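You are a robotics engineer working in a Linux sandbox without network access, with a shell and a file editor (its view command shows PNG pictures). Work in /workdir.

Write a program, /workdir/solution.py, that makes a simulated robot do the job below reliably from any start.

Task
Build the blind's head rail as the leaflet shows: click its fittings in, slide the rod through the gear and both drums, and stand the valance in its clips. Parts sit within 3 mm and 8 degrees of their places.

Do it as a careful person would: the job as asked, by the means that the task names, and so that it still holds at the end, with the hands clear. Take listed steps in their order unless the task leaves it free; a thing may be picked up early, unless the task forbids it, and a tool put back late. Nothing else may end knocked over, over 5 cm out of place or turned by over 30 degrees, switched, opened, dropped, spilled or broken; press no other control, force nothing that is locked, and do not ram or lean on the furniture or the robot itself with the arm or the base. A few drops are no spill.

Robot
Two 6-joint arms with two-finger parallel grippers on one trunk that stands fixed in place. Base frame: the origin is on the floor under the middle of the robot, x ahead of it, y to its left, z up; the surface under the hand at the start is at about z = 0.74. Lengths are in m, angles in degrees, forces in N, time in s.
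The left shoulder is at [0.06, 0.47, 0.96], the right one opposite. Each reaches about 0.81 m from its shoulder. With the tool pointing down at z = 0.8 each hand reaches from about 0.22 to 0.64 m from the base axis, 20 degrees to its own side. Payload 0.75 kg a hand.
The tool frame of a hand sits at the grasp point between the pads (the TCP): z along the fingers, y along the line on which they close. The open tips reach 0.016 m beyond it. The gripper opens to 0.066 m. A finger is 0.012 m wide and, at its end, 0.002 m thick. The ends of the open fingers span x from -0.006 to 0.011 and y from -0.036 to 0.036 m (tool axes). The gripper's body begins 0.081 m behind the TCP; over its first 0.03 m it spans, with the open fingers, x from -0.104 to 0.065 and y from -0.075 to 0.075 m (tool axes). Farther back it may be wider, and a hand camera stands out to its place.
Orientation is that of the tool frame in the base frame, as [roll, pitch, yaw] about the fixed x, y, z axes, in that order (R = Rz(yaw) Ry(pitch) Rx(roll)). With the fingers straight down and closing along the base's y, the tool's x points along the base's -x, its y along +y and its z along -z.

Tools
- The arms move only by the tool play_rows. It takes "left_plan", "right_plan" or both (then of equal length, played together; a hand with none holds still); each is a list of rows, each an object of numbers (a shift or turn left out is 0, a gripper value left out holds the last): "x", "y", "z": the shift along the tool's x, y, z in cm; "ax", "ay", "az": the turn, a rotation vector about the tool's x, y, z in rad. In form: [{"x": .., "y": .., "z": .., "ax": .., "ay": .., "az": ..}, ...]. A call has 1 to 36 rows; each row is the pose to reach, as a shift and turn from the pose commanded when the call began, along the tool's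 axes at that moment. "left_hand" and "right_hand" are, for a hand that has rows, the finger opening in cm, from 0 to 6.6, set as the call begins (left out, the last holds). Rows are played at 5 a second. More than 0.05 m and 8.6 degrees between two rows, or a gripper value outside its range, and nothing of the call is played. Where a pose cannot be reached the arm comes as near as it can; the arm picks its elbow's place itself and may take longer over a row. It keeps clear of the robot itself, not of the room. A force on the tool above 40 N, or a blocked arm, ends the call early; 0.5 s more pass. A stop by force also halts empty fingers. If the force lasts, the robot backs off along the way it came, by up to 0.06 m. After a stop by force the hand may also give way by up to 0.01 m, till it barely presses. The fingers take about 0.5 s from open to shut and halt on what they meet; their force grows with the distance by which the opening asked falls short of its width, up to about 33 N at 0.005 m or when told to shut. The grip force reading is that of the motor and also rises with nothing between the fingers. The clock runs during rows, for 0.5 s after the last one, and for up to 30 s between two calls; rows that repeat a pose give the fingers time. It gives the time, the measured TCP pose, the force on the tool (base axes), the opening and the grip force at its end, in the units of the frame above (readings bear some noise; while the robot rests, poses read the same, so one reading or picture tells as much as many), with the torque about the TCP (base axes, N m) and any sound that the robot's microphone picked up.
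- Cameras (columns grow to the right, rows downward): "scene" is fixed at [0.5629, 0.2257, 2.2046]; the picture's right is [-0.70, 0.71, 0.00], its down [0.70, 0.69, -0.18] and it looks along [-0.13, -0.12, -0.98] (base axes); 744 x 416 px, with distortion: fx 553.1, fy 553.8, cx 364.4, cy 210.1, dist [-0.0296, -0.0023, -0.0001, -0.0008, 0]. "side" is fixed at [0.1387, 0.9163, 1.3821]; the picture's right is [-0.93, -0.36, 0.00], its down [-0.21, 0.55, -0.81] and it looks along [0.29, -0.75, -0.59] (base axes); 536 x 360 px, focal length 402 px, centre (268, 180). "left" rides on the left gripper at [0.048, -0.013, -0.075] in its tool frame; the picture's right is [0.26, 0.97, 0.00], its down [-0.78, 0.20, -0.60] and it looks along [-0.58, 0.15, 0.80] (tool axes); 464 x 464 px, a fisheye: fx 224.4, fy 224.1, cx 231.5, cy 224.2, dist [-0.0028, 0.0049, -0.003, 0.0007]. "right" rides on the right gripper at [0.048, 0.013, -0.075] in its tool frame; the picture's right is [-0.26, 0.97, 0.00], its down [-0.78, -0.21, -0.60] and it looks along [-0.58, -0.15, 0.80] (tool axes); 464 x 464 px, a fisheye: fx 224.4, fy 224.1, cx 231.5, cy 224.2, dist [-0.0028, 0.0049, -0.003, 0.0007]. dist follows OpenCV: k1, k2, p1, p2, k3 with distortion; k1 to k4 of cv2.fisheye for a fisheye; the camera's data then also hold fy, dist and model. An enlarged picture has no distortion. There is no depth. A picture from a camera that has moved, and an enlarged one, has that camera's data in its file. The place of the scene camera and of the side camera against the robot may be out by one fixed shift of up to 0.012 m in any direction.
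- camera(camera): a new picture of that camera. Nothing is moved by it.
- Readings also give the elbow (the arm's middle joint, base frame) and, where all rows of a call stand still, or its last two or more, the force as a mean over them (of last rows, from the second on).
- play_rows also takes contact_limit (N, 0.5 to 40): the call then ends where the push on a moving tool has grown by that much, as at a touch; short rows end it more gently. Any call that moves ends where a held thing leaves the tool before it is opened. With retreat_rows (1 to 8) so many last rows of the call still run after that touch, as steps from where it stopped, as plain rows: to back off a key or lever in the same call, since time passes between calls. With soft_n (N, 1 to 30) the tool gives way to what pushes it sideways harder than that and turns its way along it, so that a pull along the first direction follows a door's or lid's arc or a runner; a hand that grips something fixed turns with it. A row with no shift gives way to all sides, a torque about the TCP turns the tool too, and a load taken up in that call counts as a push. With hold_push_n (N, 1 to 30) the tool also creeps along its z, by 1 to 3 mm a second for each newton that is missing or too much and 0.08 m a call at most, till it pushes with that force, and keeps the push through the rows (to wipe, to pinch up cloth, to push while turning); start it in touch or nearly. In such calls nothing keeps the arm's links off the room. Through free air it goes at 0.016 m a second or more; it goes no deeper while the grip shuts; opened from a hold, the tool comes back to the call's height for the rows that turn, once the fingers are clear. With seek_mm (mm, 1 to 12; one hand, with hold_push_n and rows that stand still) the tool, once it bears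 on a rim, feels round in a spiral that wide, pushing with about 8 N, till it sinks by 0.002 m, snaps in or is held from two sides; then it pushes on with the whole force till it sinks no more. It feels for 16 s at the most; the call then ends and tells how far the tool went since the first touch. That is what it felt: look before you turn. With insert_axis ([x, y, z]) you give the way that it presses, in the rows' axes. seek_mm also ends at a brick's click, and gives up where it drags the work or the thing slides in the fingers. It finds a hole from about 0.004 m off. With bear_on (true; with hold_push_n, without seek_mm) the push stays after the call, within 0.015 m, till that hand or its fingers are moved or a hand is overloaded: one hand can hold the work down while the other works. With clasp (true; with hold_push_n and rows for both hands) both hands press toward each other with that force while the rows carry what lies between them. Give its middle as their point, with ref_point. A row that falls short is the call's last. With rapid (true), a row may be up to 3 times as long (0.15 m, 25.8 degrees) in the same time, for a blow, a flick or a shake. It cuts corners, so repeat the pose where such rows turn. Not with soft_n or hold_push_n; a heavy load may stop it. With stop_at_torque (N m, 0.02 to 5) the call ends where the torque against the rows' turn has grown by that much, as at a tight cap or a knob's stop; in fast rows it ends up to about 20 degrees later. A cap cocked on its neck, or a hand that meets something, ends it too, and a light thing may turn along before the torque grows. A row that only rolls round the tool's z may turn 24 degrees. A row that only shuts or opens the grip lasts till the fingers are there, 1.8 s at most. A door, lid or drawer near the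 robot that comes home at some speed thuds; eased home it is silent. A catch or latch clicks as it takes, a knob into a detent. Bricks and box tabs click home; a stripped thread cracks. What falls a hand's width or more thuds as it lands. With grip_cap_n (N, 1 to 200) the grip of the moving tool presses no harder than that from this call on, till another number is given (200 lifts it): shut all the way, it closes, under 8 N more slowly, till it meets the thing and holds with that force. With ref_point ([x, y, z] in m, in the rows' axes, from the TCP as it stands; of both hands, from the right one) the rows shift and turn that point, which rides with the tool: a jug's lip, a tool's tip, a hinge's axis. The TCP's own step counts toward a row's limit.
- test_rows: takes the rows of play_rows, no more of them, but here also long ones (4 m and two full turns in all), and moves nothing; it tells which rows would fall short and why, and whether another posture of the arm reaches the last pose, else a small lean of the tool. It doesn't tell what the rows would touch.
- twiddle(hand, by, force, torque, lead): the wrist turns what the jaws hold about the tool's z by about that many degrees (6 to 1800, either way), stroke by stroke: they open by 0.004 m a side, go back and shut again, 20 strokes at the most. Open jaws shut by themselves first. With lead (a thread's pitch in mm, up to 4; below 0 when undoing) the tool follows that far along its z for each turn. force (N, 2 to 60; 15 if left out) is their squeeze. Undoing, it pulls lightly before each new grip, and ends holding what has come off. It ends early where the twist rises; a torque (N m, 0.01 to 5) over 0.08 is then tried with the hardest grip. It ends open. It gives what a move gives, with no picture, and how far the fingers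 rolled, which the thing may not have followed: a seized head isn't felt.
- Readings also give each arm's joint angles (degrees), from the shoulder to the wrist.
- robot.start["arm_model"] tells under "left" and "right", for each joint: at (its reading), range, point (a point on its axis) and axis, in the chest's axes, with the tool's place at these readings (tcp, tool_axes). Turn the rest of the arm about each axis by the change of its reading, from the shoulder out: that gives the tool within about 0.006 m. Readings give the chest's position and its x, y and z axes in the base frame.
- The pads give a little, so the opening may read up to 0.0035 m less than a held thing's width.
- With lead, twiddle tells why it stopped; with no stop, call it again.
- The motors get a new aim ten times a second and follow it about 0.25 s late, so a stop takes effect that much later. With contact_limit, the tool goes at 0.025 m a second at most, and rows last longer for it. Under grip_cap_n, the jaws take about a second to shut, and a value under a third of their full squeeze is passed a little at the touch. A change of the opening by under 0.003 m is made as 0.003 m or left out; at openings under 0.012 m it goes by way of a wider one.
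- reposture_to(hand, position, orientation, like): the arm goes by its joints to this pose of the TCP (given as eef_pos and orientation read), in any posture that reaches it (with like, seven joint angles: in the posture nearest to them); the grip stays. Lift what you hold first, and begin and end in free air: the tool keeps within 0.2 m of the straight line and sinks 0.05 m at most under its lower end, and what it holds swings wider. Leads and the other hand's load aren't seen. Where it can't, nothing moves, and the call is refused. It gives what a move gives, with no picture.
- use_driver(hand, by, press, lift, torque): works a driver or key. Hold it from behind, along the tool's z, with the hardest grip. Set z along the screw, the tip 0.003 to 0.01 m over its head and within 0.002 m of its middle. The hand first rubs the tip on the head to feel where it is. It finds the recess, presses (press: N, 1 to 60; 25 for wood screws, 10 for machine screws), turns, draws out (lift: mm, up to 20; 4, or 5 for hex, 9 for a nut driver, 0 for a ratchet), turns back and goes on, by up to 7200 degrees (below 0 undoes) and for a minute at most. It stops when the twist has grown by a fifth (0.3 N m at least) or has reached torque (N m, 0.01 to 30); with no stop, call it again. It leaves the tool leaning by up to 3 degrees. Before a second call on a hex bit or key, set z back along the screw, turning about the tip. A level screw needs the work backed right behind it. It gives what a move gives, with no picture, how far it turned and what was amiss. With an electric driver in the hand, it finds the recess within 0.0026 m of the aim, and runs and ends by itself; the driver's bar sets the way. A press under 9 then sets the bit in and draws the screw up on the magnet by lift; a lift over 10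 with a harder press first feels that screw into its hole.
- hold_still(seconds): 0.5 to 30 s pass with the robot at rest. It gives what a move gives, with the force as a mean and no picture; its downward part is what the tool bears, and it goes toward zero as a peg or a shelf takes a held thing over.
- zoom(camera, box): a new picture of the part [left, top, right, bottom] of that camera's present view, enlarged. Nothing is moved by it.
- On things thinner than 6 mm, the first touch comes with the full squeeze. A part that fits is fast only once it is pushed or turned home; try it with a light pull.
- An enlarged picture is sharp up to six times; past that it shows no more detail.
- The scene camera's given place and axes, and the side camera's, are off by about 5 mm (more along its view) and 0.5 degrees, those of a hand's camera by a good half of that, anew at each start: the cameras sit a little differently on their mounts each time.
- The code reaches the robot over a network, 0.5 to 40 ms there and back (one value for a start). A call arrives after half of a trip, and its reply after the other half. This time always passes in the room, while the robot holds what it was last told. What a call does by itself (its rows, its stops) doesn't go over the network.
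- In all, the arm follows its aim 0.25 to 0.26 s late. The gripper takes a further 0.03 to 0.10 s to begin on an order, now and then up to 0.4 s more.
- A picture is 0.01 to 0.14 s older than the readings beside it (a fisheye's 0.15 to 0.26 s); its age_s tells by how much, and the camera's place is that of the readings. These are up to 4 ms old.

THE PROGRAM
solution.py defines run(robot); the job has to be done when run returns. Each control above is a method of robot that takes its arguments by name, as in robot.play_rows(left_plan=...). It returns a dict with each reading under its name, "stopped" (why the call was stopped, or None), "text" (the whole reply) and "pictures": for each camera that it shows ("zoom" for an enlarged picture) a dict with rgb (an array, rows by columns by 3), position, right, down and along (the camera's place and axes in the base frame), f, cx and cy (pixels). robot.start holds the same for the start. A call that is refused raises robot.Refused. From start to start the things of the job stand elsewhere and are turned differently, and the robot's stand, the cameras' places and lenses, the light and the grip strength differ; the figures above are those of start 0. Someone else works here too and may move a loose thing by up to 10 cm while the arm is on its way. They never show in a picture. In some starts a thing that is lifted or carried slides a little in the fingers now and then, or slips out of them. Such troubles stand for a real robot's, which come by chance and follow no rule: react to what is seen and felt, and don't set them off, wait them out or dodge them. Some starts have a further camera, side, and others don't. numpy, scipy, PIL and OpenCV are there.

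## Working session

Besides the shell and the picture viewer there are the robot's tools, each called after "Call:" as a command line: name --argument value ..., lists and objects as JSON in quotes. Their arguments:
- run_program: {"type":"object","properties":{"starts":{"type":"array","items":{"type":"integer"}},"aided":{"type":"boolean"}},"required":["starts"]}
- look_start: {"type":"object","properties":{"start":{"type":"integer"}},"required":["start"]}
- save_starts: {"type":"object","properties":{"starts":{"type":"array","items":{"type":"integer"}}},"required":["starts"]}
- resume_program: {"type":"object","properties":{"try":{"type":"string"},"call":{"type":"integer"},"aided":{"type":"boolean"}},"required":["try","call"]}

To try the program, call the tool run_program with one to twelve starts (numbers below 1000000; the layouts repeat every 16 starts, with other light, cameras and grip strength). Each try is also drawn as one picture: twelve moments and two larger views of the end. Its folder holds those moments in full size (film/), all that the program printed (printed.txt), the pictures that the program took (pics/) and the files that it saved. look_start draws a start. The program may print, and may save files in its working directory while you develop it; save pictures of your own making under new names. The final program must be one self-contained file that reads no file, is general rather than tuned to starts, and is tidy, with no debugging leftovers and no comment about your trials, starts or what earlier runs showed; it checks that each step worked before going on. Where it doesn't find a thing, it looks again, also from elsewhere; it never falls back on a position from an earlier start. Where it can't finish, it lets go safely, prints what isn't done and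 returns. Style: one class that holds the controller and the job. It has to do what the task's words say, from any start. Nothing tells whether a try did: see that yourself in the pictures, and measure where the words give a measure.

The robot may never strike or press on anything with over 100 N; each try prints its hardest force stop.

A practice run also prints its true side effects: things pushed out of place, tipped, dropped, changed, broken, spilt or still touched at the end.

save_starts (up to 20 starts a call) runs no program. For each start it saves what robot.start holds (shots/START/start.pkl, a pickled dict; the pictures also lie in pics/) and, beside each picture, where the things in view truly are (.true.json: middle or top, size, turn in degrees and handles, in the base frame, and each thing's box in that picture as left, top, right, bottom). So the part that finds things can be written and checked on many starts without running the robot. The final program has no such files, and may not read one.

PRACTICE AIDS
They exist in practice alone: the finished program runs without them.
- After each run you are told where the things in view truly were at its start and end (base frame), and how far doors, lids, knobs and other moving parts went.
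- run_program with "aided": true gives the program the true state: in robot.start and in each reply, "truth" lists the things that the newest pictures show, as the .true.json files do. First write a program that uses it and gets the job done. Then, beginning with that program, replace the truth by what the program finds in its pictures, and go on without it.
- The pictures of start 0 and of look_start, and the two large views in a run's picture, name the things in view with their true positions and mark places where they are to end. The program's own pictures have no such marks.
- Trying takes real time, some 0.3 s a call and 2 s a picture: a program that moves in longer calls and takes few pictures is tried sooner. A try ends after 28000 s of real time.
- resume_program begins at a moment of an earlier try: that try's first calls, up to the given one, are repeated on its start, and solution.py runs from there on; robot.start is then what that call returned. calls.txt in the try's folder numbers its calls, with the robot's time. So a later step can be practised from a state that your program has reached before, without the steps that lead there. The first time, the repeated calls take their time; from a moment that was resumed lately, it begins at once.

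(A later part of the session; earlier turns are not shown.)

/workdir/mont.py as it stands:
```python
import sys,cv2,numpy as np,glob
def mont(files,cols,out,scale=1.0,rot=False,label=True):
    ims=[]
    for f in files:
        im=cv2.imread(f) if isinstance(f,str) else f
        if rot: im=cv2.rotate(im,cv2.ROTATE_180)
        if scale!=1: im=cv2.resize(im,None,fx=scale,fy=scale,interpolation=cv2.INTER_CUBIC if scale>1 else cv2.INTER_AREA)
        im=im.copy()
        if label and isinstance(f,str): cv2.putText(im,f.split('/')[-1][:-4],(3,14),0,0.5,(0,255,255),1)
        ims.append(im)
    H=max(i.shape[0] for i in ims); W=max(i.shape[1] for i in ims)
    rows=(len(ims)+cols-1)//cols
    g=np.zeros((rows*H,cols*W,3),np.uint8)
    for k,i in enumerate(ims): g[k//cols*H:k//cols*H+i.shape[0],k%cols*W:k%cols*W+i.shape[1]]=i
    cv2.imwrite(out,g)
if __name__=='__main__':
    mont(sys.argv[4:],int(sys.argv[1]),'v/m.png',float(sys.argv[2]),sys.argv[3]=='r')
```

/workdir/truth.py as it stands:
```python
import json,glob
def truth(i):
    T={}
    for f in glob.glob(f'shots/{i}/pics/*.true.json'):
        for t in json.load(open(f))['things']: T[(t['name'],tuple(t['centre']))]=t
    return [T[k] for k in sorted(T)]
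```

Call:
run_program --starts '[0]'

```text
start 0: the program ran to its end; ended at 45 s after 40 calls; force stops 0; side effects: none; picture: runs/009_start0/film.png
truly, at the start (base frame, m): head rail middle [0.52, 0.11, 0.761], turned -90.0 degrees; ladder drum middle [0.374, -0.014, 0.753], turned 166.0 degrees; ladder drum middle [0.318, 0.22, 0.753], turned -87.0 degrees; tilt rod middle [0.59, 0.122, 0.759], turned -87.0 degrees; valance middle [0.633, 0.124, 0.772], turned -87.0 degrees; tilt gear middle [0.423, 0.43, 0.753], turned -68.0 degrees; cord lock middle [0.546, -0.302, 0.756], turned -121.0 degrees; drum cradle middle [0.508, 0.479, 0.757], turned 2.0 degrees; drum cover middle [0.388, -0.107, 0.75], turned -49.0 degrees; end plate middle [0.493, -0.199, 0.745], turned 130.0 degrees; drum cradle middle [0.412, 0.539, 0.757], turned -33.0 degrees; drum cover middle [0.406, -0.225, 0.75], turned 82.0 degrees; end plate middle [0.307, -0.063, 0.745], turned 61.0 degrees; valance clip middle [0.43, 0.279, 0.751], turned 1.0 degrees; valance clip middle [0.448, 0.006, 0.748], turned -170.0 degrees; valance clip middle [0.315, 0.088, 0.748], turned -75.0 degrees
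truly, at the end (base frame, m): head rail middle [0.52, 0.11, 0.761], turned -90.0 degrees; ladder drum middle [0.374, -0.014, 0.753], turned 166.0 degrees; ladder drum middle [0.318, 0.22, 0.753], turned -87.0 degrees; tilt rod middle [0.59, 0.122, 0.759], turned -87.0 degrees; valance middle [0.633, 0.124, 0.772], turned -87.0 degrees; tilt gear middle [0.423, 0.43, 0.753], turned -68.0 degrees; cord lock middle [0.546, -0.302, 0.756], turned -121.0 degrees; drum cradle middle [0.508, 0.479, 0.757], turned 2.0 degrees; drum cover middle [0.388, -0.107, 0.75], turned -49.0 degrees; end plate middle [0.493, -0.199, 0.745], turned 130.0 degrees; drum cradle middle [0.412, 0.539, 0.757], turned -33.0 degrees; drum cover middle [0.406, -0.225, 0.75], turned 82.0 degrees; end plate middle [0.307, -0.063, 0.745], turned 61.0 degrees; valance clip middle [0.43, 0.279, 0.751], turned 1.0 degrees; valance clip middle [0.448, 0.006, 0.748], turned -170.0 degrees; valance clip middle [0.315, 0.088, 0.748], turned -75.0 degrees
-68 0.066 0.1
-68 0.0 24.6
-158 0.0 25.1
-158 0.066 0.0
22 0.03 0.1
-110 0.03 0.1
6.6 0.066 0.1
5 0.05 0.0
3.5 0.035 0.0
2 0.02 0.1
1 0.01 0.1
0 0.0 25.7
```

```bash
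cd /workdir; d=$(ls -d runs/* | tail -1); python3 -c "
from mont import *
fs=sorted(glob.glob('$d/pics/*zoom.png'))[:12]
ims=[(255*(cv2.imread(f)/255.)**0.55).astype(np.uint8) for f in fs]
mont(ims,4,'v/m.png',0.9)
fs=[f for f in sorted(glob.glob('$d/pics/*left.png')) if '000' not in f]
ims=[(255*(cv2.imread(f)/255.)**0.6).astype(np.uint8) for f in fs]
mont(ims,3,'v/m2.png',1)"
```

```text
(no output)
```

View /workdir/v/m.png

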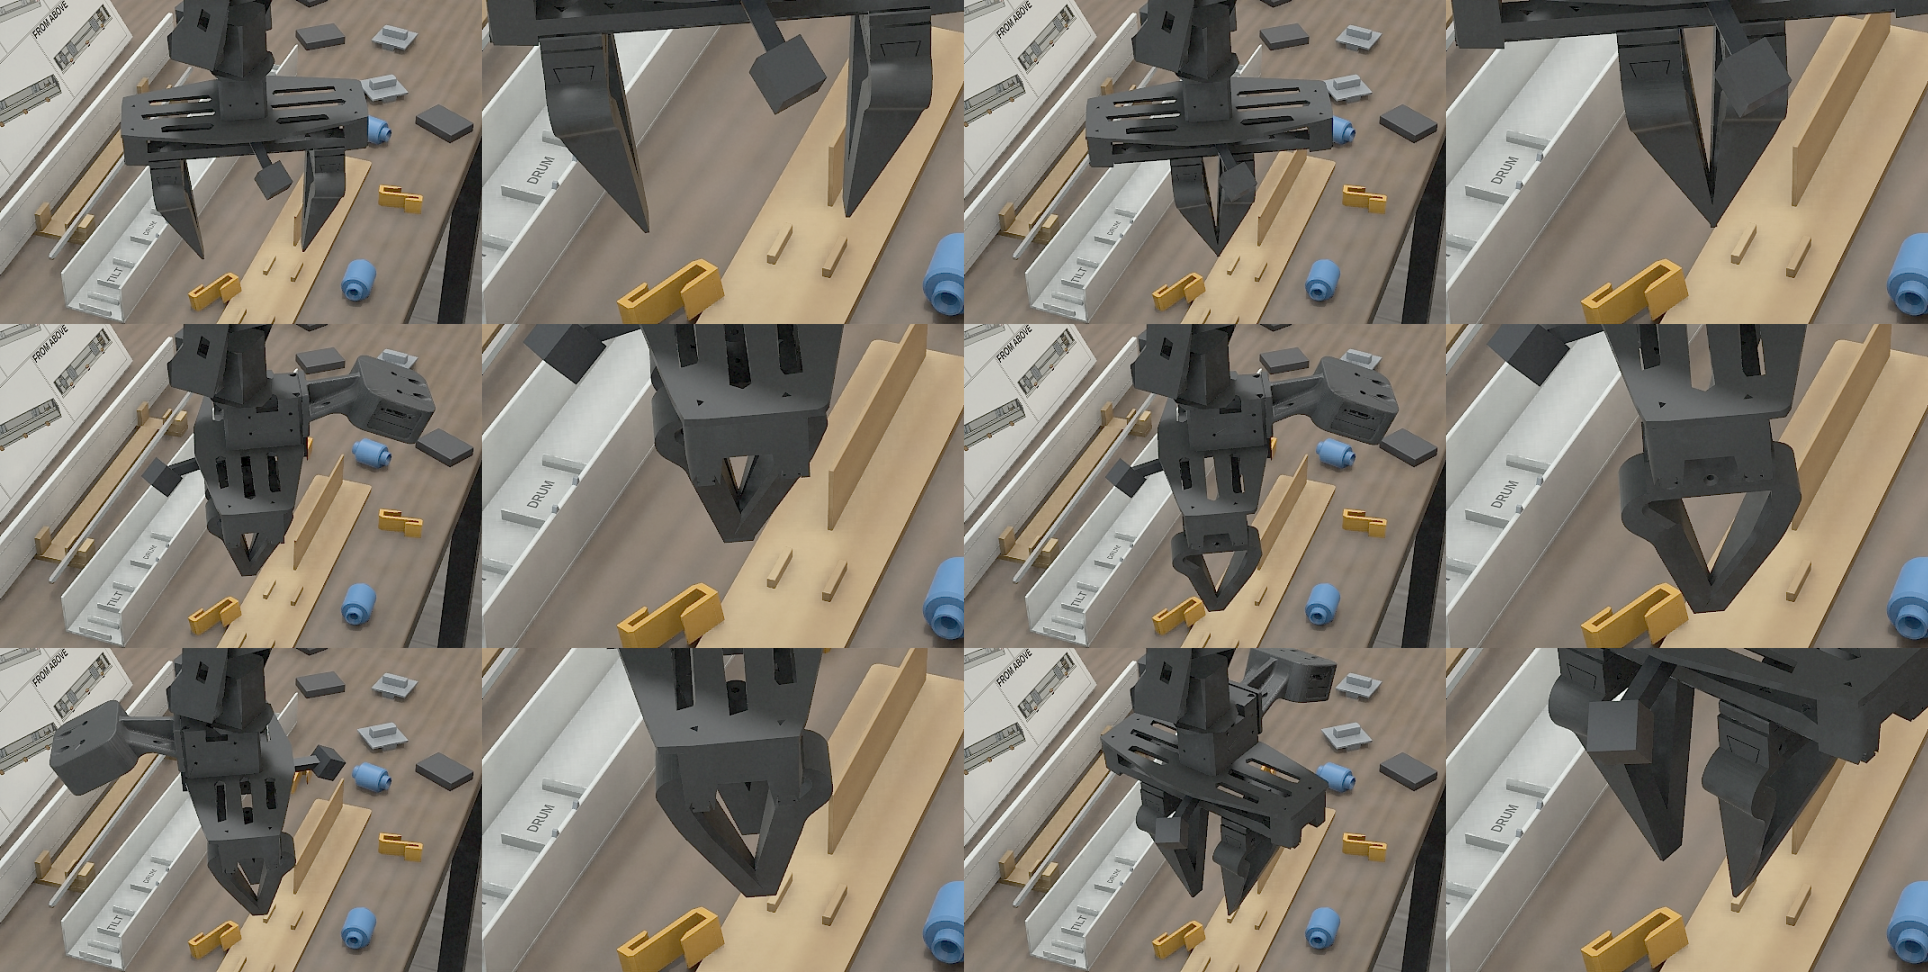

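View /workdir/v/m2.png

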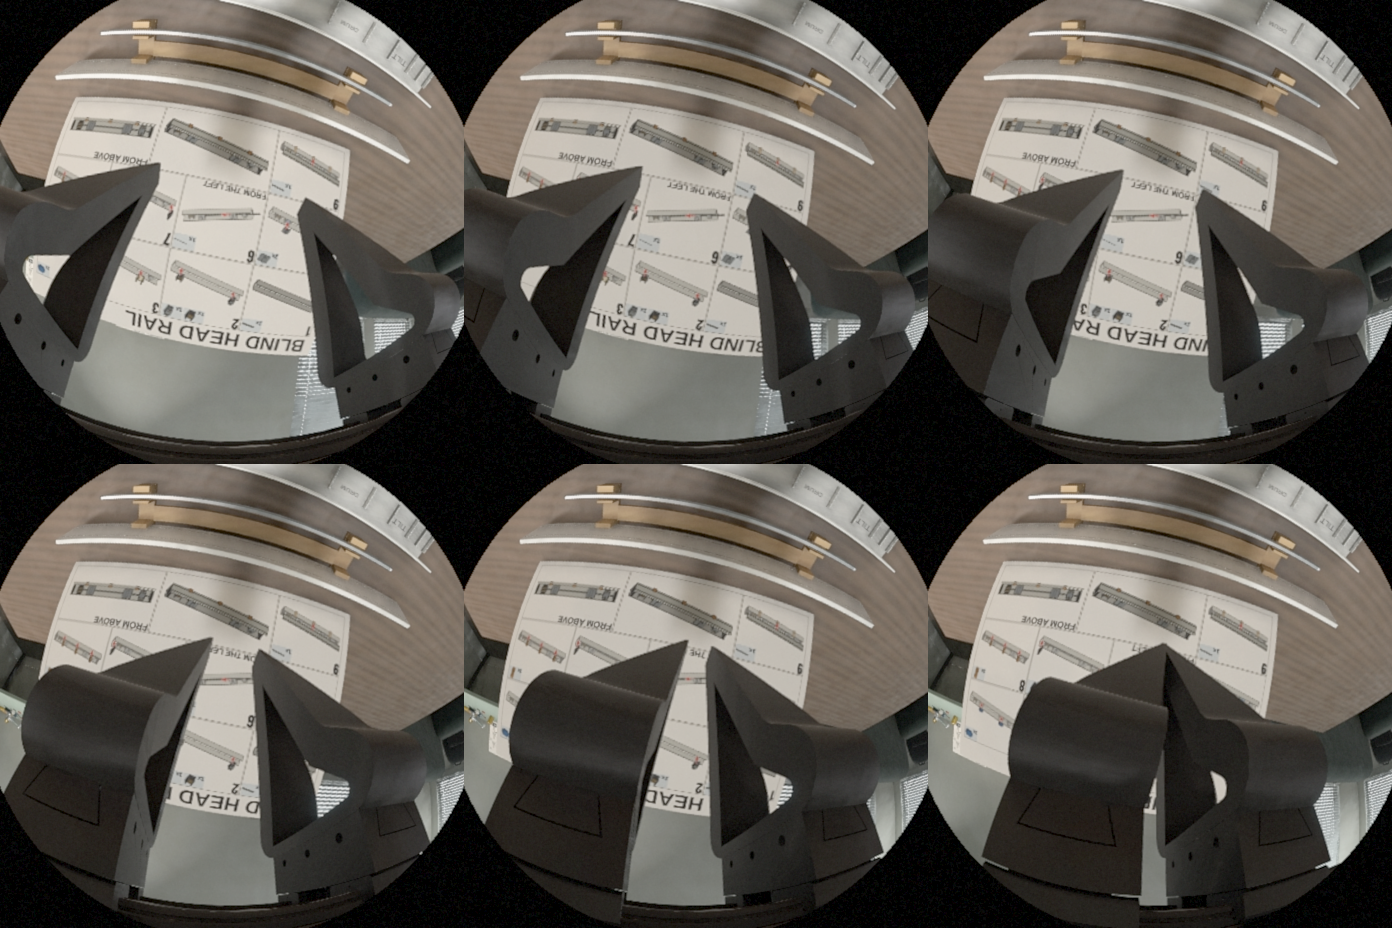

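```bash
mkdir -p /workdir/src; cd /workdir; cat > src/a_geom.py <<'E'
import math
from types import SimpleNamespace as Record

import cv2
import numpy as np
from scipy.spatial import ConvexHull
from scipy.spatial.transform import Rotation

MM = 0.001
DEG = math.pi / 180
X, Y, Z = np.eye(3)


# ---------------------------------------------------------------- rigid poses

def unit(v):
    return v / (np.linalg.norm(v, axis=-1, keepdims=True) + 1e-12)


def rotation(vector):
    return cv2.Rodrigues(np.asarray(vector, float))[0]


def rotvec(matrix):
    sine = 0.5 * np.array([matrix[2, 1] - matrix[1, 2], matrix[0, 2] - matrix[2, 0], matrix[1, 0] - matrix[0, 1]])
    size, cosine = math.sqrt(sine @ sine), 0.5 * (matrix[0, 0] + matrix[1, 1] + matrix[2, 2] - 1)
    if cosine < -0.9:
        return Rotation.from_matrix(matrix[:3, :3]).as_rotvec()
    return sine * (math.atan2(size, cosine) / size) if size > 1e-12 else sine


def pose(position=(0, 0, 0), axes=None):
    out = np.eye(4)
    out[:3, 3] = position
    if axes is not None:
        out[:3, :3] = axes
    return out


def shift(x=0.0, y=0.0, z=0.0):
    """A shift given in mm."""
    return pose((x * MM, y * MM, z * MM))


def turn(axis, degrees):
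    return pose(axes=rotation(axis * degrees * DEG))


def inverse(frame):
    return pose(-frame[:3, :3].T @ frame[:3, 3], frame[:3, :3].T)


def apply(frame, points):
    return np.asarray(points) @ frame[:3, :3].T + frame[:3, 3]


def nudge(frame, step):
    """The frame shifted by step[:3] and turned about its own origin by step[3:], both in the outer axes."""
    return pose(frame[:3, 3] + step[:3], rotation(step[3:]) @ frame[:3, :3])


def gap(goal, frame):
    """The step that nudges the frame onto the goal."""
    return np.concatenate([goal[:3, 3] - frame[:3, 3], rotvec(goal[:3, :3] @ frame[:3, :3].T)])


def cross_matrix(v):
    return np.array([[0, -v[2], v[1]], [v[2], 0, -v[0]], [-v[1], v[0], 0]])


# ---------------------------------------------------------------- solids made of convex pieces (corners in mm)

def box(xs, ys, zs):
    return np.array([(x, y, z) for x in xs for y in ys for z in zs], float)


def prism(span, outline):
    """An outline in (y, z), drawn out along x."""
    return np.array([(x, y, z) for x in span for y, z in outline], float)


def barrel(profile, y=0.0, z=0.0, sides=24):
    """A round piece along x, from a list of (x, radius)."""
    angles = np.arange(sides) * 2 * math.pi / sides
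    return np.array([(x, y + r * math.sin(a), z + r * math.cos(a)) for x, r in profile for a in angles])


def mirrored(piece, x=1, y=1):
    return piece * np.array([x, y, 1.0])


def piece_depths(body, points):
    """For each point and piece, how far the point lies outside the piece (below zero: inside)."""
    return np.maximum.reduceat(points @ body.planes[:, :3].T + body.planes[:, 3], body.starts, axis=1)


def solid(pieces, fillet=0.0, spacing=1.0):
    """A body with the planes of its pieces and with samples along the edges that a camera can show."""
    planes, starts, edges, corners = [], [], [], []
    for piece in pieces:
        piece = np.asarray(piece, float) * MM
        hull = ConvexHull(piece)
        starts.append(len(planes))
        for plane in hull.equations:
            if all(plane[:3] @ other[:3] < 1 - 1e-7 for other in planes[starts[-1]:]):
                planes.append(plane)
        for face, others in enumerate(hull.neighbors):
            for k, other in enumerate(others):
                first, second = hull.equations[face, :3], hull.equations[other, :3]
                if other > face and first @ second < 1 - 1e-7:
                    edges.append((np.delete(hull.simplices[face], k) + len(corners), first, second))
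        corners.extend(piece)
    corners = np.array(corners)
    rows = []
    for (a, b), first, second in edges:
        count = max(1, int(np.linalg.norm(corners[b] - corners[a]) / (spacing * MM)))
        rows += [(a, b, (k + 0.5) / count, *first, *second) for k in range(count)]
    rows = np.array(rows)
    body = Record(planes=np.array(planes), starts=np.array(starts), corners=corners, spacing=spacing * MM)
    ends, part = rows[:, :2].astype(int), rows[:, 2:3]
    points = corners[ends[:, 0]] * (1 - part) + corners[ends[:, 1]] * part
    along, first, second = unit(corners[ends[:, 1]] - corners[ends[:, 0]]), rows[:, 3:6], rows[:, 6:9]
    across = np.cross(along, first)
    filled = sum(piece_depths(body, points + 0.1 * MM * (math.cos(a) * first + math.sin(a) * across)).min(1) < 0
                 for a in (np.arange(16) + 0.5) * math.pi / 8)
    sharp = (first * second).sum(1) < 0.9
    keep = np.where(sharp, (filled != 8) & (filled < 15), filled <= 8)
    body.points, body.along, body.first, body.second = points[keep], along[keep], first[keep], second[keep]
    body.ends, body.part = ends[keep], part[keep]
    body.sharp, body.hollow = sharp[keep], filled[keep] > 8
    body.fillet = np.where(body.sharp & ~body.hollow, fillet * MM, 0.0)[:, None]
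    body.rank = (np.arange(keep.sum()) * 0.6180339887) % 1
    body.low, body.high = corners.min(0), corners.max(0)
    body.centre, body.radius = (body.low + body.high) / 2, np.linalg.norm(body.high - body.low) / 2
    return body


def blocked(body, eye, points):
    """Which sight lines from the eye to the points (both in the body's frame) pass through the body."""
    out = np.zeros(len(points), bool)
    rays = points - eye
    with np.errstate(divide='ignore', invalid='ignore'):
        a, b = (body.low - eye) / rays, (body.high - eye) / rays
        near = np.maximum(np.minimum(a, b).max(1), 0) < np.minimum(np.maximum(a, b).min(1), 1)
        if near.any():
            slope = rays[near].astype(np.float32) @ body.planes[:, :3].T.astype(np.float32) + np.float32(1e-12)
            cut = -(body.planes[:, :3] @ eye + body.planes[:, 3]).astype(np.float32) / slope
            enter = np.maximum.reduceat(np.where(slope < 0, cut, 0), body.starts, axis=1)
            leave = np.minimum.reduceat(np.where(slope > 0, cut, 1), body.starts, axis=1)
            out[near] = (np.maximum(enter, 0) < np.minimum(leave, 1)).any(1)
    return out


# ---------------------------------------------------------------- cameras

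def camera_pose(picture):
    axes = np.array([picture['right'], picture['down'], picture['along']], float).T
    u, _, vt = np.linalg.svd(axes)
    return pose(picture['position'], u @ vt)


def project(picture, points):
    """Pixels of points that are given in the camera's frame."""
    x, y, z = points[..., 0], points[..., 1], points[..., 2]
    model, k = picture.get('model'), picture.get('dist')
    if model == 'fisheye':
        r = np.hypot(x, y) + 1e-12
        angle = np.arctan2(r, z)
        a2 = angle * angle
        scale = angle * (1 + a2 * (k[0] + a2 * (k[1] + a2 * (k[2] + a2 * k[3])))) / r
        x, y = x * scale, y * scale
    else:
        z = np.maximum(z, 1e-4)
        x, y = x / z, y / z
        if k is not None:
            r2 = np.minimum(x * x + y * y, 2.0)
            gain = 1 + r2 * (k[0] + r2 * (k[1] + r2 * k[4]))
            x, y = (x * gain + 2 * k[2] * x * y + k[3] * (r2 + 2 * x * x),
                    y * gain + k[2] * (r2 + 2 * y * y) + 2 * k[3] * x * y)
    return np.stack([picture['f'] * x + picture['cx'] - 0.5,
                     picture.get('fy', picture['f']) * y + picture['cy'] - 0.5], -1)


def in_picture(picture, points, pixels, margin=4):
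    height, width = picture['rgb'].shape[:2]
    inside = ((pixels[..., 0] > margin) & (pixels[..., 0] < width - 1 - margin) & (pixels[..., 1] > margin)
              & (pixels[..., 1] < height - 1 - margin) & (points[..., 2] > 0.01))
    if picture.get('model') == 'fisheye':
        inside &= np.hypot(pixels[..., 0] - picture['cx'], pixels[..., 1] - picture['cy']) < 1.04 * picture['f']
    return inside


def sample(image, pixels):
    pixels = np.asarray(pixels, np.float32)
    flat = pixels.reshape(-1, 1, 2) if pixels.ndim == 2 else pixels
    out = cv2.remap(image, flat[..., 0], flat[..., 1], cv2.INTER_LINEAR, borderMode=cv2.BORDER_REPLICATE)
    return out[:, 0] if pixels.ndim == 2 else out
E
cat > src/b_fit.py <<'E'


# ---------------------------------------------------------------- fitting the edges of solids to a picture

def prepare(picture):
    """Adds the smoothed picture and its colour gradients, scaled so that 1 is a faint edge."""
    if 'slopes' not in picture:
        raw = np.asarray(picture['rgb'], np.float32)
        smooth = cv2.GaussianBlur(raw, (0, 0), 0.8)
        slopes = [cv2.Sobel(smooth, cv2.CV_32F, 1 - k, k, scale=0.125) for k in (0, 1)]
        size = np.sqrt((slopes[0] ** 2 + slopes[1] ** 2).mean(2))
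        noise = float(np.percentile(size[::3, ::3], 35))
        picture.update(smooth=smooth, slopes=slopes,
                       faint=0.4 + 2.0 * noise + 0.012 * cv2.blur(smooth.mean(2), (5, 5)))
    return picture


def edge_samples(picture, items, index, step=3.0, most=500):
    """The visible edge samples of one of the items, a list of (body, its pose in the camera's frame)."""
    body, frame = items[index][:2]
    eye = inverse(frame)[:3, 3]
    sight = eye - body.points
    first, second = (sight * body.first).sum(1), (sight * body.second).sum(1)
    distance = np.linalg.norm(sight, axis=1)
    outline = first * second < 0
    density = body.spacing * picture['f'] / distance / step
    chosen = np.flatnonzero((outline | (body.sharp & (first > 0))) & (body.rank < density))
    seen = apply(frame, body.points[chosen])
    chosen = chosen[in_picture(picture, seen, project(picture, seen))]
    if len(chosen) > 2 * most:
        chosen = chosen[body.rank[chosen] < np.minimum(density[chosen], 1) * 2 * most / len(chosen)]
    sight, n1, n2 = unit(sight[chosen]), body.first[chosen], body.second[chosen]
    outward = unit(np.cross(body.along[chosen], sight))
    outward *= np.sign((outward * (n1 + n2)).sum(1, keepdims=True) + 1e-12)
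    probes = apply(frame, body.points[chosen] + 0.3 * MM * sight + 0.05 * MM * unit(n1 + n2))
    clear = np.ones(len(chosen), bool)
    for other, place, *_ in items:
        back = inverse(place)
        clear[clear] = ~blocked(other, back[:3, 3], apply(back, probes[clear]))
    clear &= np.linalg.norm(np.cross(body.along[chosen], sight), axis=1) > 0.3
    bulge = np.where(outline[chosen, None], outward, unit(n1 + n2))
    core = (n1 + n2) / np.maximum(1 + (n1 * n2).sum(1, keepdims=True), 0.5)
    points = body.points[chosen] + body.fillet[chosen] * (bulge - core)
    weight = np.where(body.hollow[chosen], 0.4, np.where(outline[chosen], 1.0, 0.6))
    chosen = chosen[clear]
    return Record(index=chosen, points=points[clear], along=body.along[chosen], outward=outward[clear],
                  weight=weight[clear], outline=outline[chosen] & ~body.hollow[chosen])


def edge_geometry(picture, frame, edges):
    """Pixels, outward normals in the picture, and how a nudge of the pose moves each sample along its normal."""
    points = apply(frame, edges.points)
    pixels = project(picture, points)
    rates = np.stack([project(picture, points + 1e-6 * axis) - pixels for axis in (X, Y, Z)], -1) * 1e6
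    tangent = unit(np.einsum('nij,nj->ni', rates, edges.along @ frame[:3, :3].T))
    normal = np.stack([-tangent[:, 1], tangent[:, 0]], -1)
    pull = np.einsum('ni,nij->nj', normal, rates)
    sign = np.sign((pull * (edges.outward @ frame[:3, :3].T)).sum(1, keepdims=True) + 1e-12)
    pull *= sign
    return pixels, normal * sign, np.hstack([pull, np.cross(points - frame[:3, 3], pull)])


def edge_profiles(picture, pixels, normal, reach):
    """How clearly the picture shows an edge of each sample's direction, pixel by pixel along its normal."""
    offsets = np.arange(-reach, reach + 1, dtype=np.float32)
    spots = pixels[:, None] + offsets[None, :, None] * normal[:, None]
    gx, gy = (sample(slope, spots) for slope in picture['slopes'])
    nx, ny = normal[:, None, :1].astype(np.float32), normal[:, None, 1:].astype(np.float32)
    across = np.sqrt(((gx * nx + gy * ny) ** 2).mean(2))
    along = np.sqrt(((gy * nx - gx * ny) ** 2).mean(2))
    strength = np.maximum(across - 1.2 * along, 0) / sample(picture['faint'], spots)
    left, middle, right = across[:, :-2], across[:, 1:-1], across[:, 2:]
    peak = (middle >= left) & (middle > right)
    fine = 0.5 * (left - right) / np.minimum(left - 2 * middle + right, -1e-6)
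    quality = strength[:, 1:-1] ** 2 / (1.5 + strength[:, 1:-1] ** 2) * (0.7 + 0.3 * np.tanh(strength[:, 1:-1] / 6))
    return offsets[1:-1] + np.clip(fine, -0.5, 0.5), np.where(peak, quality, 0)


def match_edges(picture, items, frames, samples, reach):
    """For all samples: the candidate edges, and the rates by which the items' nudges move the samples."""
    rows, offsets, qualities = [], [], []
    for k, (frame, edges) in enumerate(zip(frames, samples)):
        if len(edges.points):
            pixels, normal, rates = edge_geometry(picture, frame, edges)
            offset, quality = edge_profiles(picture, pixels, normal, reach)
            row = np.zeros((len(rates), 6 * len(frames)))
            row[:, 6 * k:6 * k + 6] = rates
            rows.append(row)
            offsets.append(offset)
            qualities.append(quality)
    return np.vstack(rows), np.vstack(offsets), np.vstack(qualities)


def best_match(offsets, qualities, moved, width):
    miss = offsets - moved[:, None]
    support = qualities * np.exp(-0.5 * (miss / width) ** 2)
    best = support.argmax(1)[:, None]
    return np.take_along_axis(miss, best, 1)[:, 0], np.take_along_axis(support, best, 1)[:, 0]


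def fit_edges(picture, items, count, spread, search=True, trust=0.05):
    """Fits the first `count` items to the picture; the others only hide things.

    `spread` maps independent unit errors to the items' nudges. The result holds the fitted poses, the
    information that the picture gives on their nudges, and for each item the share of its edges that were found.
    """
    prepare(picture)
    start = [item[1] for item in items[:count]]

    def placed(errors):
        steps = (spread @ errors).reshape(-1, 6)
        return [nudge(frame, step) for frame, step in zip(start, steps)]

    def visible(frames, step, most):
        scene = [(item[0], frame) for item, frame in zip(items, frames)] + list(items[count:])
        return [edge_samples(picture, scene, k, step, most) for k in range(count)]

    def descend(errors, rates, offsets, qualities, weight, widths):
        change = np.zeros(len(errors))
        for width in widths:
            miss, support = best_match(offsets, qualities, rates @ change, width)
            pull = weight * support / (support + 0.25) * trust * 4 / width ** 2
            change += np.linalg.solve(rates.T @ (rates * pull[:, None]) + np.eye(len(errors)),
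                                      rates.T @ (pull * miss) - errors - change)
        miss, support = best_match(offsets, qualities, rates @ change, widths[-1])
        merit = (weight * support).sum() * trust * 4 - 0.5 * (errors + change) @ (errors + change)
        return errors + change, merit

    guesses = [np.zeros(spread.shape[1])]
    samples = visible(start, 5.0, 160)
    if sum(len(edges.points) for edges in samples) < 8:
        return None
    if search:
        guesses += coarse_guesses(picture, start, samples, spread)
    outcomes = []
    for errors in guesses:
        frames = placed(errors)
        if errors.any():
            samples = visible(frames, 5.0, 160)
        if sum(len(edges.points) for edges in samples) >= 8:
            weight = np.concatenate([edges.weight for edges in samples])
            for reach, widths in ((9, (3.0, 2.5, 2.0)), (5, (1.6, 1.2, 1.0))):
                rates, offsets, qualities = match_edges(picture, items, placed(errors), samples, reach)
                errors, merit = descend(errors, rates @ spread, offsets, qualities, weight, widths)
            outcomes.append((merit, errors))
    errors = max(outcomes, key=lambda outcome: outcome[0])[1]
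    samples = visible(placed(errors), 2.5, 450)
    weight = np.concatenate([edges.weight for edges in samples])
    if len(weight) < 8:
        return None
    for widths in ((1.2, 1.0, 0.8), (0.8, 0.7, 0.7)):
        rates, offsets, qualities = match_edges(picture, items, placed(errors), samples, 4)
        before = errors
        errors, _ = descend(errors, rates @ spread, offsets, qualities, weight, widths)
    miss, support = best_match(offsets, qualities, rates @ spread @ (errors - before), 0.8)
    pull = weight * support / (support + 0.25) * trust * 4 / 0.7 ** 2
    owner = np.concatenate([np.full(len(edges.points), k) for k, edges in enumerate(samples)])
    amount = np.bincount(owner, weight, count)
    return Record(frames=placed(errors), errors=errors, information=rates.T @ (rates * pull[:, None]),
                  gradient=rates.T @ (pull * miss), amount=amount, samples=samples, miss=miss, support=support,
                  found=np.bincount(owner, weight * support, count) / np.maximum(amount, 1e-9))


def coarse_guesses(picture, frames, samples, spread, keep=3):
    """Errors within the spread under which the samples fall near edges of their own direction."""
    geometry = [edge_geometry(picture, frame, edges) for frame, edges in zip(frames, samples) if len(edges.points)]
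    blocks = [spread[6 * k:6 * k + 6] for k, edges in enumerate(samples) if len(edges.points)]
    pixels, normal = (np.vstack([entry[k] for entry in geometry]) for k in (0, 1))
    rates = np.vstack([entry[2] @ block for entry, block in zip(geometry, blocks)])
    weight = np.concatenate([edges.weight for edges in samples]).astype(np.float32)
    reach = int(np.clip(2.8 * np.percentile(np.linalg.norm(rates, axis=1), 85), 6, 70))
    _, qualities = edge_profiles(picture, pixels, normal, reach)
    qualities = qualities.astype(np.float32)
    rates, rows = rates.astype(np.float32), np.arange(len(rates))[:, None]
    random = np.random.default_rng(0)
    crowd = random.normal(size=(1500, spread.shape[1])) * 1.1
    _, sizes, axes = np.linalg.svd(rates / math.sqrt(len(rates)), full_matrices=False)
    axes, sizes = axes[sizes > 0.3], sizes[sizes > 0.3]
    if not len(sizes):
        return []
    crowd = crowd @ axes.T @ axes
    for width in np.geomspace(max(reach / 8, 1.6), 1.3, 4):
        kernel = np.exp(-0.5 * (np.arange(-int(3 * width), int(3 * width) + 1) / width) ** 2)
        field = np.zeros_like(qualities)
        padded = np.pad(qualities, ((0, 0), (len(kernel) // 2, len(kernel) // 2)))
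        for k, factor in enumerate(kernel):
            np.maximum(field, padded[:, k:k + field.shape[1]] * np.float32(factor), out=field)
        field -= 0.5 * field.mean(1, keepdims=True)
        field[:, [0, -1]] = 0
        spots = np.clip(np.rint(rates @ crowd.T.astype(np.float32)) + reach - 1, 0, field.shape[1] - 1)
        merit = weight @ field[rows, spots.astype(np.int32)] / weight.sum() - 0.003 * (crowd ** 2).sum(1)
        leaders = []
        for k in np.argsort(-merit)[:300]:
            if all(np.linalg.norm(sizes * (axes @ (crowd[k] - other))) > 1.5 * width for other in leaders):
                leaders.append(crowd[k])
                if len(leaders) == 10:
                    break
        scatter = np.minimum(0.8 * width / sizes, 0.8)
        crowd = np.vstack([leaders] + [leader + (random.normal(size=(90, len(sizes))) * scatter) @ axes
                                       for leader in leaders])
    return leaders[:keep]
E
cat > dev.py <<'E'
import os
os.environ.setdefault('OMP_NUM_THREADS','1'); os.environ.setdefault('OPENBLAS_NUM_THREADS','1')
import glob,json,pickle,sys,time
for _f in sorted(glob.glob('/workdir/src/[a-y]_*.py')): exec(compile(open(_f).read(),_f,'exec'))
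from mont import mont
from truth import truth
np.set_printoptions(precision=2,suppress=True,linewidth=200)
def load(f):
    p=json.load(open(f[:-4]+'.json')); p={k:(np.array(v) if isinstance(v,list) else v) for k,v in p.items()}; p['rgb']=cv2.imread(f)[...,::-1].copy(); p['file']=f; return p
def overlay(pic,items,count=None,scale=2,gamma=0.75,crop=None,fit=None):
    im=(255*(pic['rgb'][...,::-1]/255.)**gamma).astype(np.uint8); im=cv2.resize(im,None,fx=scale,fy=scale,interpolation=cv2.INTER_CUBIC)
    cols=[(0,255,0),(0,0,255),(255,0,255),(0,255,255),(255,255,0)]; allp=[]
    for k in range(count or len(items)):
        e=edge_samples(pic,items,k,2.5,1500)
        px=(project(pic,apply(items[k][1],e.points))+0.5)*scale-0.5; allp.append(px)
        for u,v in px: cv2.circle(im,(int(u*16),int(v*16)),8,cols[k%5],-1,cv2.LINE_AA,4)
    if crop and len(allp[0]):
        c=(allp[0].min(0)+allp[0].max(0))/2; im=cv2.getRectSubPix(im,(crop,crop),(float(round(c[0])),float(round(c[1]))))
    return im
def spread6(t,r): return np.diag([t*MM]*3+[r*DEG]*3)
E
cat > cal.py <<'E'
from dev import *
def calibrate(build,par,views,free=None,fillet=0.0,rounds=4,spacing=1.0,sig=1.5,occl=None,verbose=True,widths=None):
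    """views: list of [pic, T_cam_obj]; refines par (dict, mm) and the poses."""
    free=free or list(par)
    p0=dict(par)
    for it in range(rounds):
        body=solid(build(**par),fillet,spacing); c0=np.vstack(build(**par))*MM
        dC=[(np.vstack(build(**{**par,k:par[k]+0.01}))*MM-c0)/0.01 for k in free]
        H=np.eye(len(free))/sig**2; g=np.array([p0[k]-par[k] for k in free])/sig**2; sc=[]
        wd=widths[it] if widths else (4.0,2.5,1.5,1.0,1.0,1.0,1.0,1.0)[it]
        for v in views:
            pic,T=v[:2]; items=[(body,T)]+(v[2] if len(v)>2 else [])
            f=fit_edges(pic,items,1,spread6(1.5,1.5),search=False)
            if f is None: continue
            v[1]=T=f.frames[0]; e=f.samples[0]; sc.append(f.found[0])
            px,nr,rates=edge_geometry(pic,T,e)
            off,q=edge_profiles(pic,px,nr,int(3*wd)+2); miss,sup=best_match(off,q,np.zeros(len(px)),wd)
            w=e.weight*sup/(sup+0.25)*0.4/wd**2
            en=body.ends[e.index]; pt=body.part[e.index]
            Jp=np.stack([(((d[en[:,0]]*(1-pt)+d[en[:,1]]*pt)@T[:3,:3].T)*rates[:,:3]).sum(1) for d in dC],1)
            A=rates.T@(rates*w[:,None])+np.linalg.inv(spread6(3,3)**2); Bm=rates.T@(Jp*w[:,None]); Ai=np.linalg.inv(A)
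            H+=Jp.T@(Jp*w[:,None])-Bm.T@Ai@Bm; g+=Jp.T@(w*miss)-Bm.T@Ai@(rates.T@(w*miss))
        d=np.linalg.solve(H,g)
        for k,x in zip(free,d): par[k]+=x
    sd=np.sqrt(np.diag(np.linalg.inv(H)))
    if verbose: print(' '.join(f'{k}={par[k]:.2f}±{s:.2f}' for k,s in zip(free,sd)),'\n  found',np.array(sc))
    return solid(build(**par),fillet,spacing)
E
cat > t1.py <<'E'
from cal import *
def rail(L=222,W=28.5,wi=26.5,H=40,fl=2,rh=7,rw=15,rt=1,e0=205.5,e1=220.5,g0=-188,g1=-158,c0=78,c1=122,l0=150.5,l1=186.5,nb=140,nd=11,nw=1.5,nh=43,ny0=28.5,ny1=26.5):
    P=[box((-L,L),(-W,W),(0,fl)),box((-L,L),(wi,W),(0,H)),box((-L,L),(-W,-wi),(0,H))]
    for x in (-e1,-e0,g0,g1,-c1,-c0,c0,c1,l0,l1,e0,e1): P.append(box((x-rt,x+rt),(-rw,rw),(fl,rh)))
    for x in (-nb,0,nb):
        for s in (-1,1): P.append(box((x+s*nd-nw,x+s*nd+nw),(-ny0,-ny1),(H,nh)))
    return P
import inspect
def defaults(f): return {k:float(v.default) for k,v in inspect.signature(f).parameters.items()}
if __name__=='__main__':
    par=defaults(rail); body=solid(rail(**par),0.3,1.5)
    views=[]
    for s in (1,4,9):
        st,log=pickle.load(open(f'runs/008_start{s}/log.pkl','rb'))
        t=[t for t in st['truth'] if t['name']=='head rail'][0]
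        Tw=pose([*t['centre'][:2],0.74])@turn(Z,t['yaw'])
        for h,last,pic,z in log:
            T=inverse(camera_pose(pic))@Tw
            # prior: camera turned about the tcp
            S=np.zeros((6,6)); tcp=apply(inverse(camera_pose(pic)),last[h+'_eef_pos'])
            S[:3,:3]=np.eye(3)*6*MM; S[3:,3:]=np.eye(3)*2.5*DEG; S[:3,3:]=-cross_matrix(T[:3,3]-tcp)*2.5*DEG
            t0=time.time(); f=fit_edges(pic,[(body,T)],1,S); dt=time.time()-t0
            Tc=Tw@inverse(f.frames[0]); Tt=pose(last[h+'_eef_pos'],Rotation.from_euler('xyz',last[h+'_orientation'],degrees=True).as_matrix())
            Ttrue=Tc@inverse(camera_pose(pic))@Tt; d=gap(Ttrue,Tt)
            print(s,h,f.found,d[:3]/MM,d[3:]/DEG,round(dt,2))
            views.append([pic,f.frames[0]]); views.append([z,f.frames[0]])
    pickle.dump([[{k:v for k,v in p.items() if k not in('smooth','slopes','faint')},T] for p,T in views],open('railviews.pkl','wb'))
    mont([overlay(p,[(body,T)],scale=1) for p,T in views[0:30:2]],5,'v/m.png',0.85)
E
python3 t1.py
```

```text
1 left [0.6] [-0.17  0.02  1.71] [-0.53 -1.69 -0.27] 0.07
1 left [0.6] [-2.25 -2.79  2.35] [-1.21 -1.41 -1.04] 0.06
1 left [0.58] [ 2.11 -3.28  1.46] [ 0.33 -1.51  0.02] 0.05
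1 left [0.58] [ 0.49 -1.55  2.29] [-0.51 -1.33 -0.26] 0.06
1 left [0.6] [-2.46 -4.76  3.53] [-0.92 -1.17 -0.84] 0.06
1 left [0.56] [ 4.43 -2.77  3.32] [ 0.09 -0.05  0.09] 0.06
1 left [0.62] [ 0.76 -1.    1.53] [-1.11 -1.34 -0.15] 0.06
1 left [0.58] [-2.88 -3.49  4.62] [-1.84 -1.38 -1.07] 0.05
1 left [0.69] [ 0.48 -5.68  2.26] [-0.39 -2.66  0.08] 0.06
1 right [0.63] [-2.11  5.1   1.44] [-1.21 -2.06  1.02] 0.06
1 right [0.56] [-3.71  8.05  1.21] [ 0.91 -2.1   2.82] 0.06
1 right [0.58] [-2.32 -0.18 -0.44] [-2.05 -2.06  1.76] 0.06
1 right [0.64] [-2.82  6.99  2.74] [-0.94 -2.11 -0.08] 0.05
1 right [0.59] [-5.3   8.15  3.08] [ 0.61 -2.31  2.26] 0.05
1 right [0.64] [-1.31  0.3   0.72] [-1.73 -1.    1.3 ] 0.06
4 left [0.54] [-0.32 -0.47  0.39] [0.69 0.65 1.72] 0.06
4 left [0.52] [ 1.81  0.36 -2.78] [-0.31  0.79  1.29] 0.06
4 left [0.59] [-3.44 -2.79 -1.3 ] [0.5  1.27 1.31] 0.06
4 left [0.54] [-0.51 -0.47  1.43] [1.06 0.41 1.75] 0.06
4 left [0.51] [ 2.03  0.3  -1.77] [0.42 0.54 1.82] 0.06
4 left [0.6] [-3.8  -2.01 -0.59] [0.88 0.76 1.32] 0.05
4 left [0.57] [-0.91  1.42  0.68] [0.97 0.48 2.  ] 0.06
4 left [0.56] [ 1.97  1.19 -0.14] [0.31 0.04 1.96] 0.05
4 left [0.65] [-3.76 -1.26 -0.71] [1.14 0.49 1.46] 0.06
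4 right [0.55] [ 5.63 -2.63  0.82] [-4.7   5.62  4.69] 0.06
4 right [0.52] [3.73 2.19 1.42] [-4.52 -1.29  5.69] 0.06
4 right [0.51] [ 4.9   3.98 -3.9 ] [-3.32 -0.11  6.6 ] 0.06
4 right [0.2] [-3.9  -4.49 -8.06] [-3.77 -0.08  3.25] 0.06
4 right [0.3] [6.22 4.64 0.84] [-4.26  0.27  6.11] 0.06
4 right [0.37] [-2.21  1.08 -4.37] [-2.01 -2.27  6.16] 0.06
9 left [0.62] [-3.79  1.31  5.13] [ 2.07 -0.02 -1.27] 0.07
9 left [0.57] [-4.28  0.54  1.39] [ 1.19 -0.38 -1.56] 0.06
9 left [0.55] [-0.68  1.77  3.27] [ 3.26  0.01 -1.1 ] 0.06
9 left [0.6] [-3.46  0.73  5.95] [ 2.24 -0.07 -1.11] 0.06
9 left [0.57] [-5.09 -1.76  4.05] [ 1.95 -0.81 -1.11] 0.06
9 left [0.57] [-2.04  4.56  1.92] [ 2.11 -1.4  -1.33] 0.06
9 left [0.65] [-3.41  1.63  5.01] [ 1.97 -0.69 -0.77] 0.06
9 left [0.61] [-4.74 -0.31  4.05] [ 1.58 -1.22 -0.98] 0.05
9 left [0.63] [-0.94  4.3   2.43] [ 2.15 -1.38 -1.02] 0.06
9 right [0.64] [ 1.79 -7.76  5.5 ] [-1.26  3.47  1.39] 0.05
9 right [0.56] [  5.77 -13.91   0.85] [-2.36  2.3  -0.87] 0.05
9 right [0.54] [ 2.8  -2.65  4.66] [-1.72  2.55  1.13] 0.05
9 right [0.62] [ -2.94 -14.67  -2.76] [-2.4   3.91  2.33] 0.05
9 right [0.57] [  6.6  -13.67   0.96] [-2.52  2.1  -0.85] 0.05
9 right [0.61] [ 3.45 -6.05  3.09] [-0.7   2.52  1.6 ] 0.06
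```

View /workdir/v/m.png

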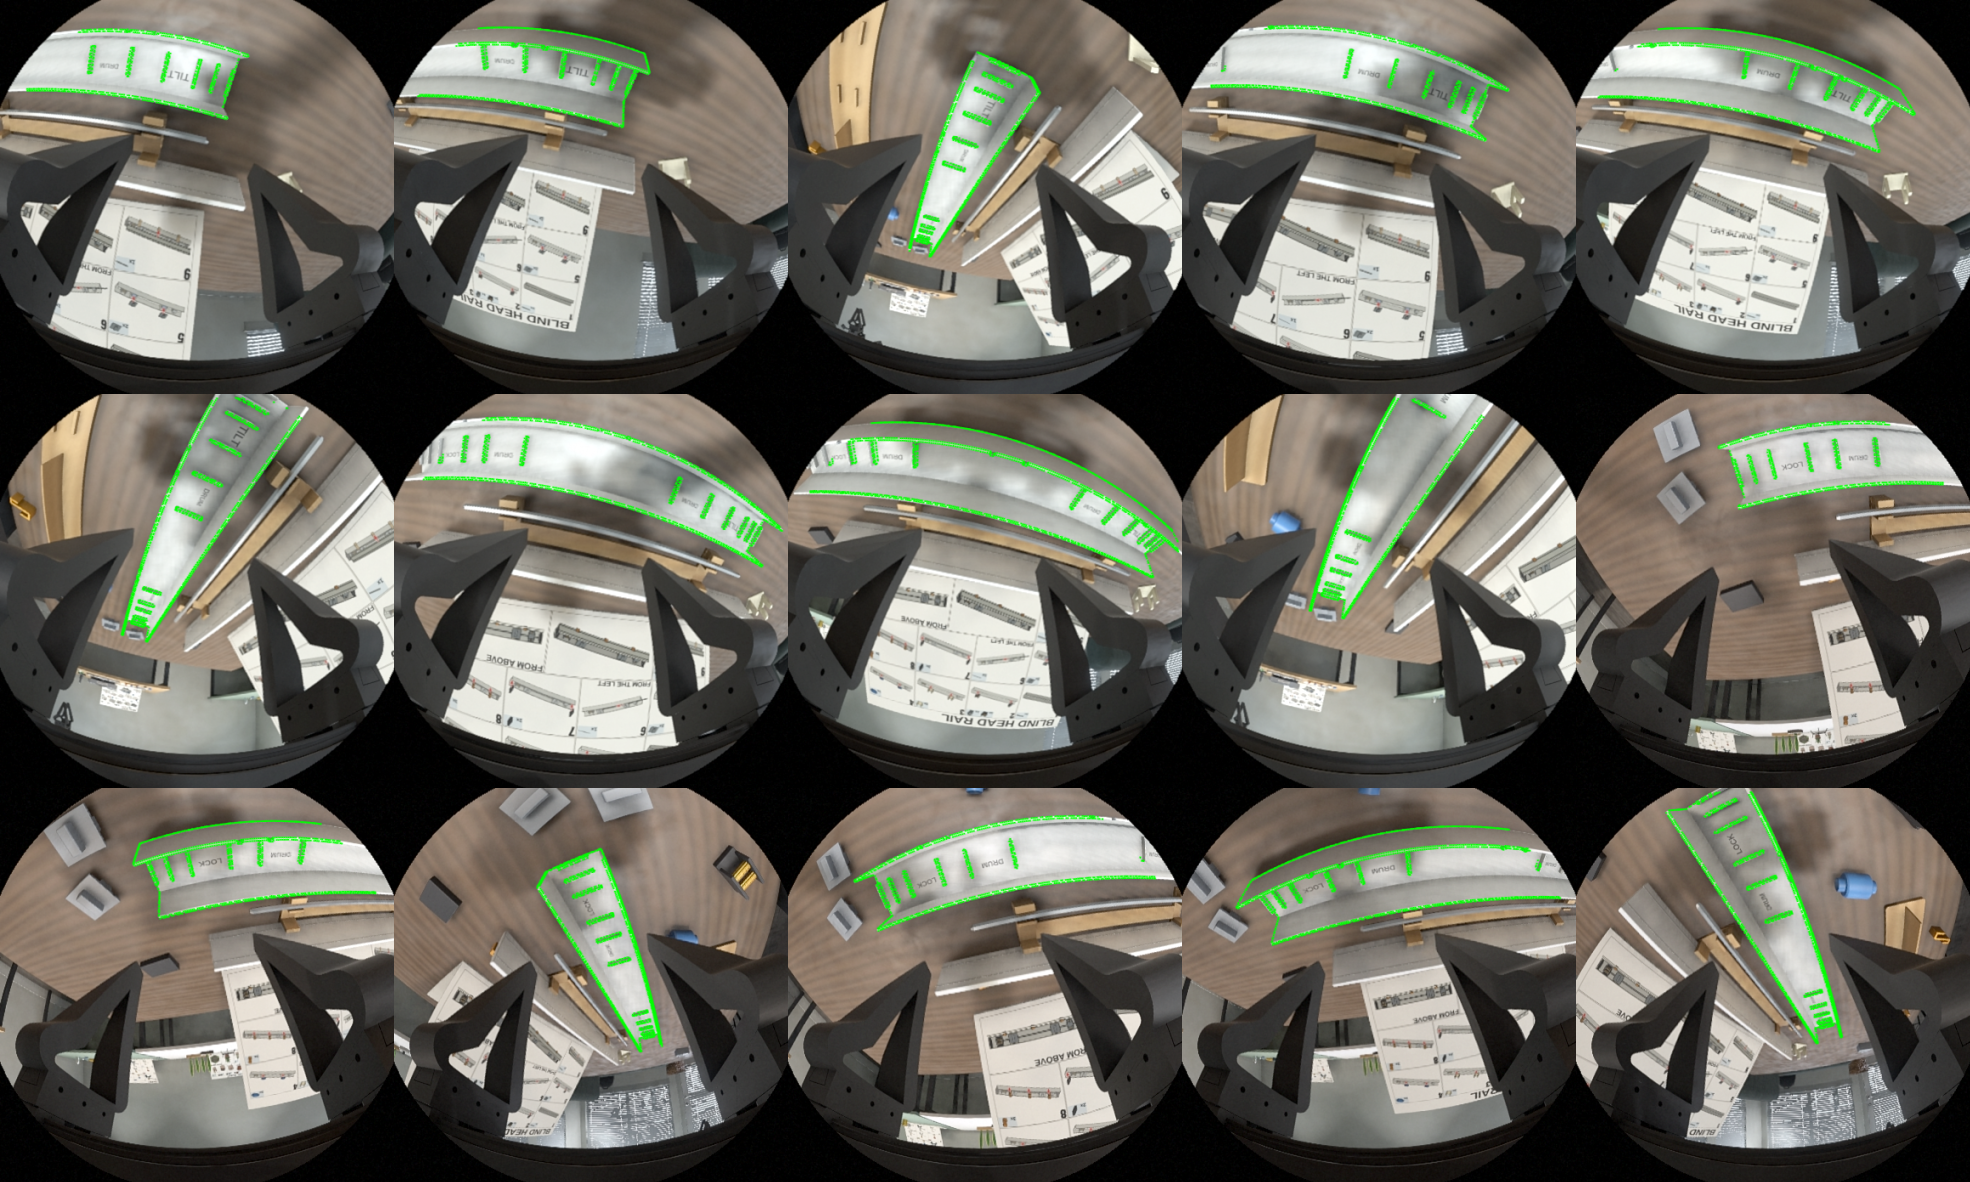

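```bash
cd /workdir; cat > t2.py <<'E'
from t1 import *
views=pickle.load(open('railviews.pkl','rb'))
views=[v for k,v in enumerate(views) if not 54<=k<60]
par=defaults(rail)
zs=[v for v in views if 'model' not in v[0]]
body=calibrate(rail,par,views,[k for k in par if k!='L'],0.3,4,1.0,widths=(2,1.5,1,0.8))
body=calibrate(rail,par,views,[k for k in par if k!='L'],0.3,2,1.0,widths=(0.8,0.8))
mont([overlay(p,[(body,T)],scale=2) for p,T in [zs[i] for i in (1,2,13,14)]],2,'v/m.png',1)
E
python3 t2.py
```

```text
W=28.60±0.02 wi=26.14±0.02 H=39.37±0.09 fl=1.69±0.10 rh=7.26±0.09 rw=15.14±0.03 rt=0.75±0.01 e0=205.15±0.03 e1=220.61±0.03 g0=-187.31±0.03 g1=-157.27±0.03 c0=77.76±0.03 c1=121.82±0.03 l0=150.23±0.04 l1=186.34±0.04 nb=139.07±0.06 nd=10.85±0.04 nw=1.19±0.04 nh=41.73±0.16 ny0=28.49±0.04 ny1=26.10±0.05 
  found [0.67 0.66 0.66 0.68 0.6  0.59 0.65 0.68 0.66 0.7  0.62 0.68 0.71 0.74 0.69 0.81 0.74 0.82 0.71 0.68 0.62 0.61 0.66 0.62 0.7  0.64 0.65 0.66 0.67 0.53 0.61 0.66 0.57 0.66 0.61 0.57 0.61 0.62 0.59
 0.63 0.64 0.67 0.65 0.65 0.62 0.78 0.69 0.77 0.57 0.54 0.52 0.65 0.51 0.51 0.68 0.63 0.64 0.63 0.54 0.62 0.67 0.63 0.64 0.63 0.67 0.66 0.72 0.68 0.67 0.74 0.69 0.77 0.71 0.69 0.63 0.66 0.57 0.62
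 0.7  0.71 0.62 0.66 0.65 0.68]
W=28.61±0.02 wi=26.14±0.02 H=39.42±0.09 fl=1.75±0.10 rh=7.71±0.09 rw=15.14±0.03 rt=0.66±0.01 e0=205.19±0.03 e1=220.58±0.03 g0=-187.24±0.03 g1=-157.12±0.03 c0=77.70±0.03 c1=121.83±0.03 l0=150.14±0.04 l1=186.34±0.03 nb=138.91±0.06 nd=10.86±0.04 nw=1.15±0.04 nh=41.79±0.16 ny0=28.50±0.04 ny1=26.12±0.04 
  found [0.68 0.68 0.67 0.71 0.63 0.64 0.65 0.67 0.66 0.71 0.63 0.67 0.71 0.73 0.69 0.81 0.75 0.83 0.71 0.69 0.63 0.63 0.66 0.65 0.71 0.66 0.67 0.68 0.68 0.53 0.61 0.67 0.58 0.68 0.62 0.61 0.61 0.61 0.58
 0.63 0.65 0.67 0.66 0.66 0.62 0.78 0.7  0.77 0.59 0.54 0.53 0.67 0.5  0.5  0.69 0.66 0.65 0.66 0.56 0.6  0.67 0.63 0.63 0.63 0.62 0.73 0.72 0.68 0.67 0.74 0.7  0.77 0.71 0.72 0.63 0.66 0.57 0.65
 0.7  0.72 0.63 0.66 0.65 0.69]
```

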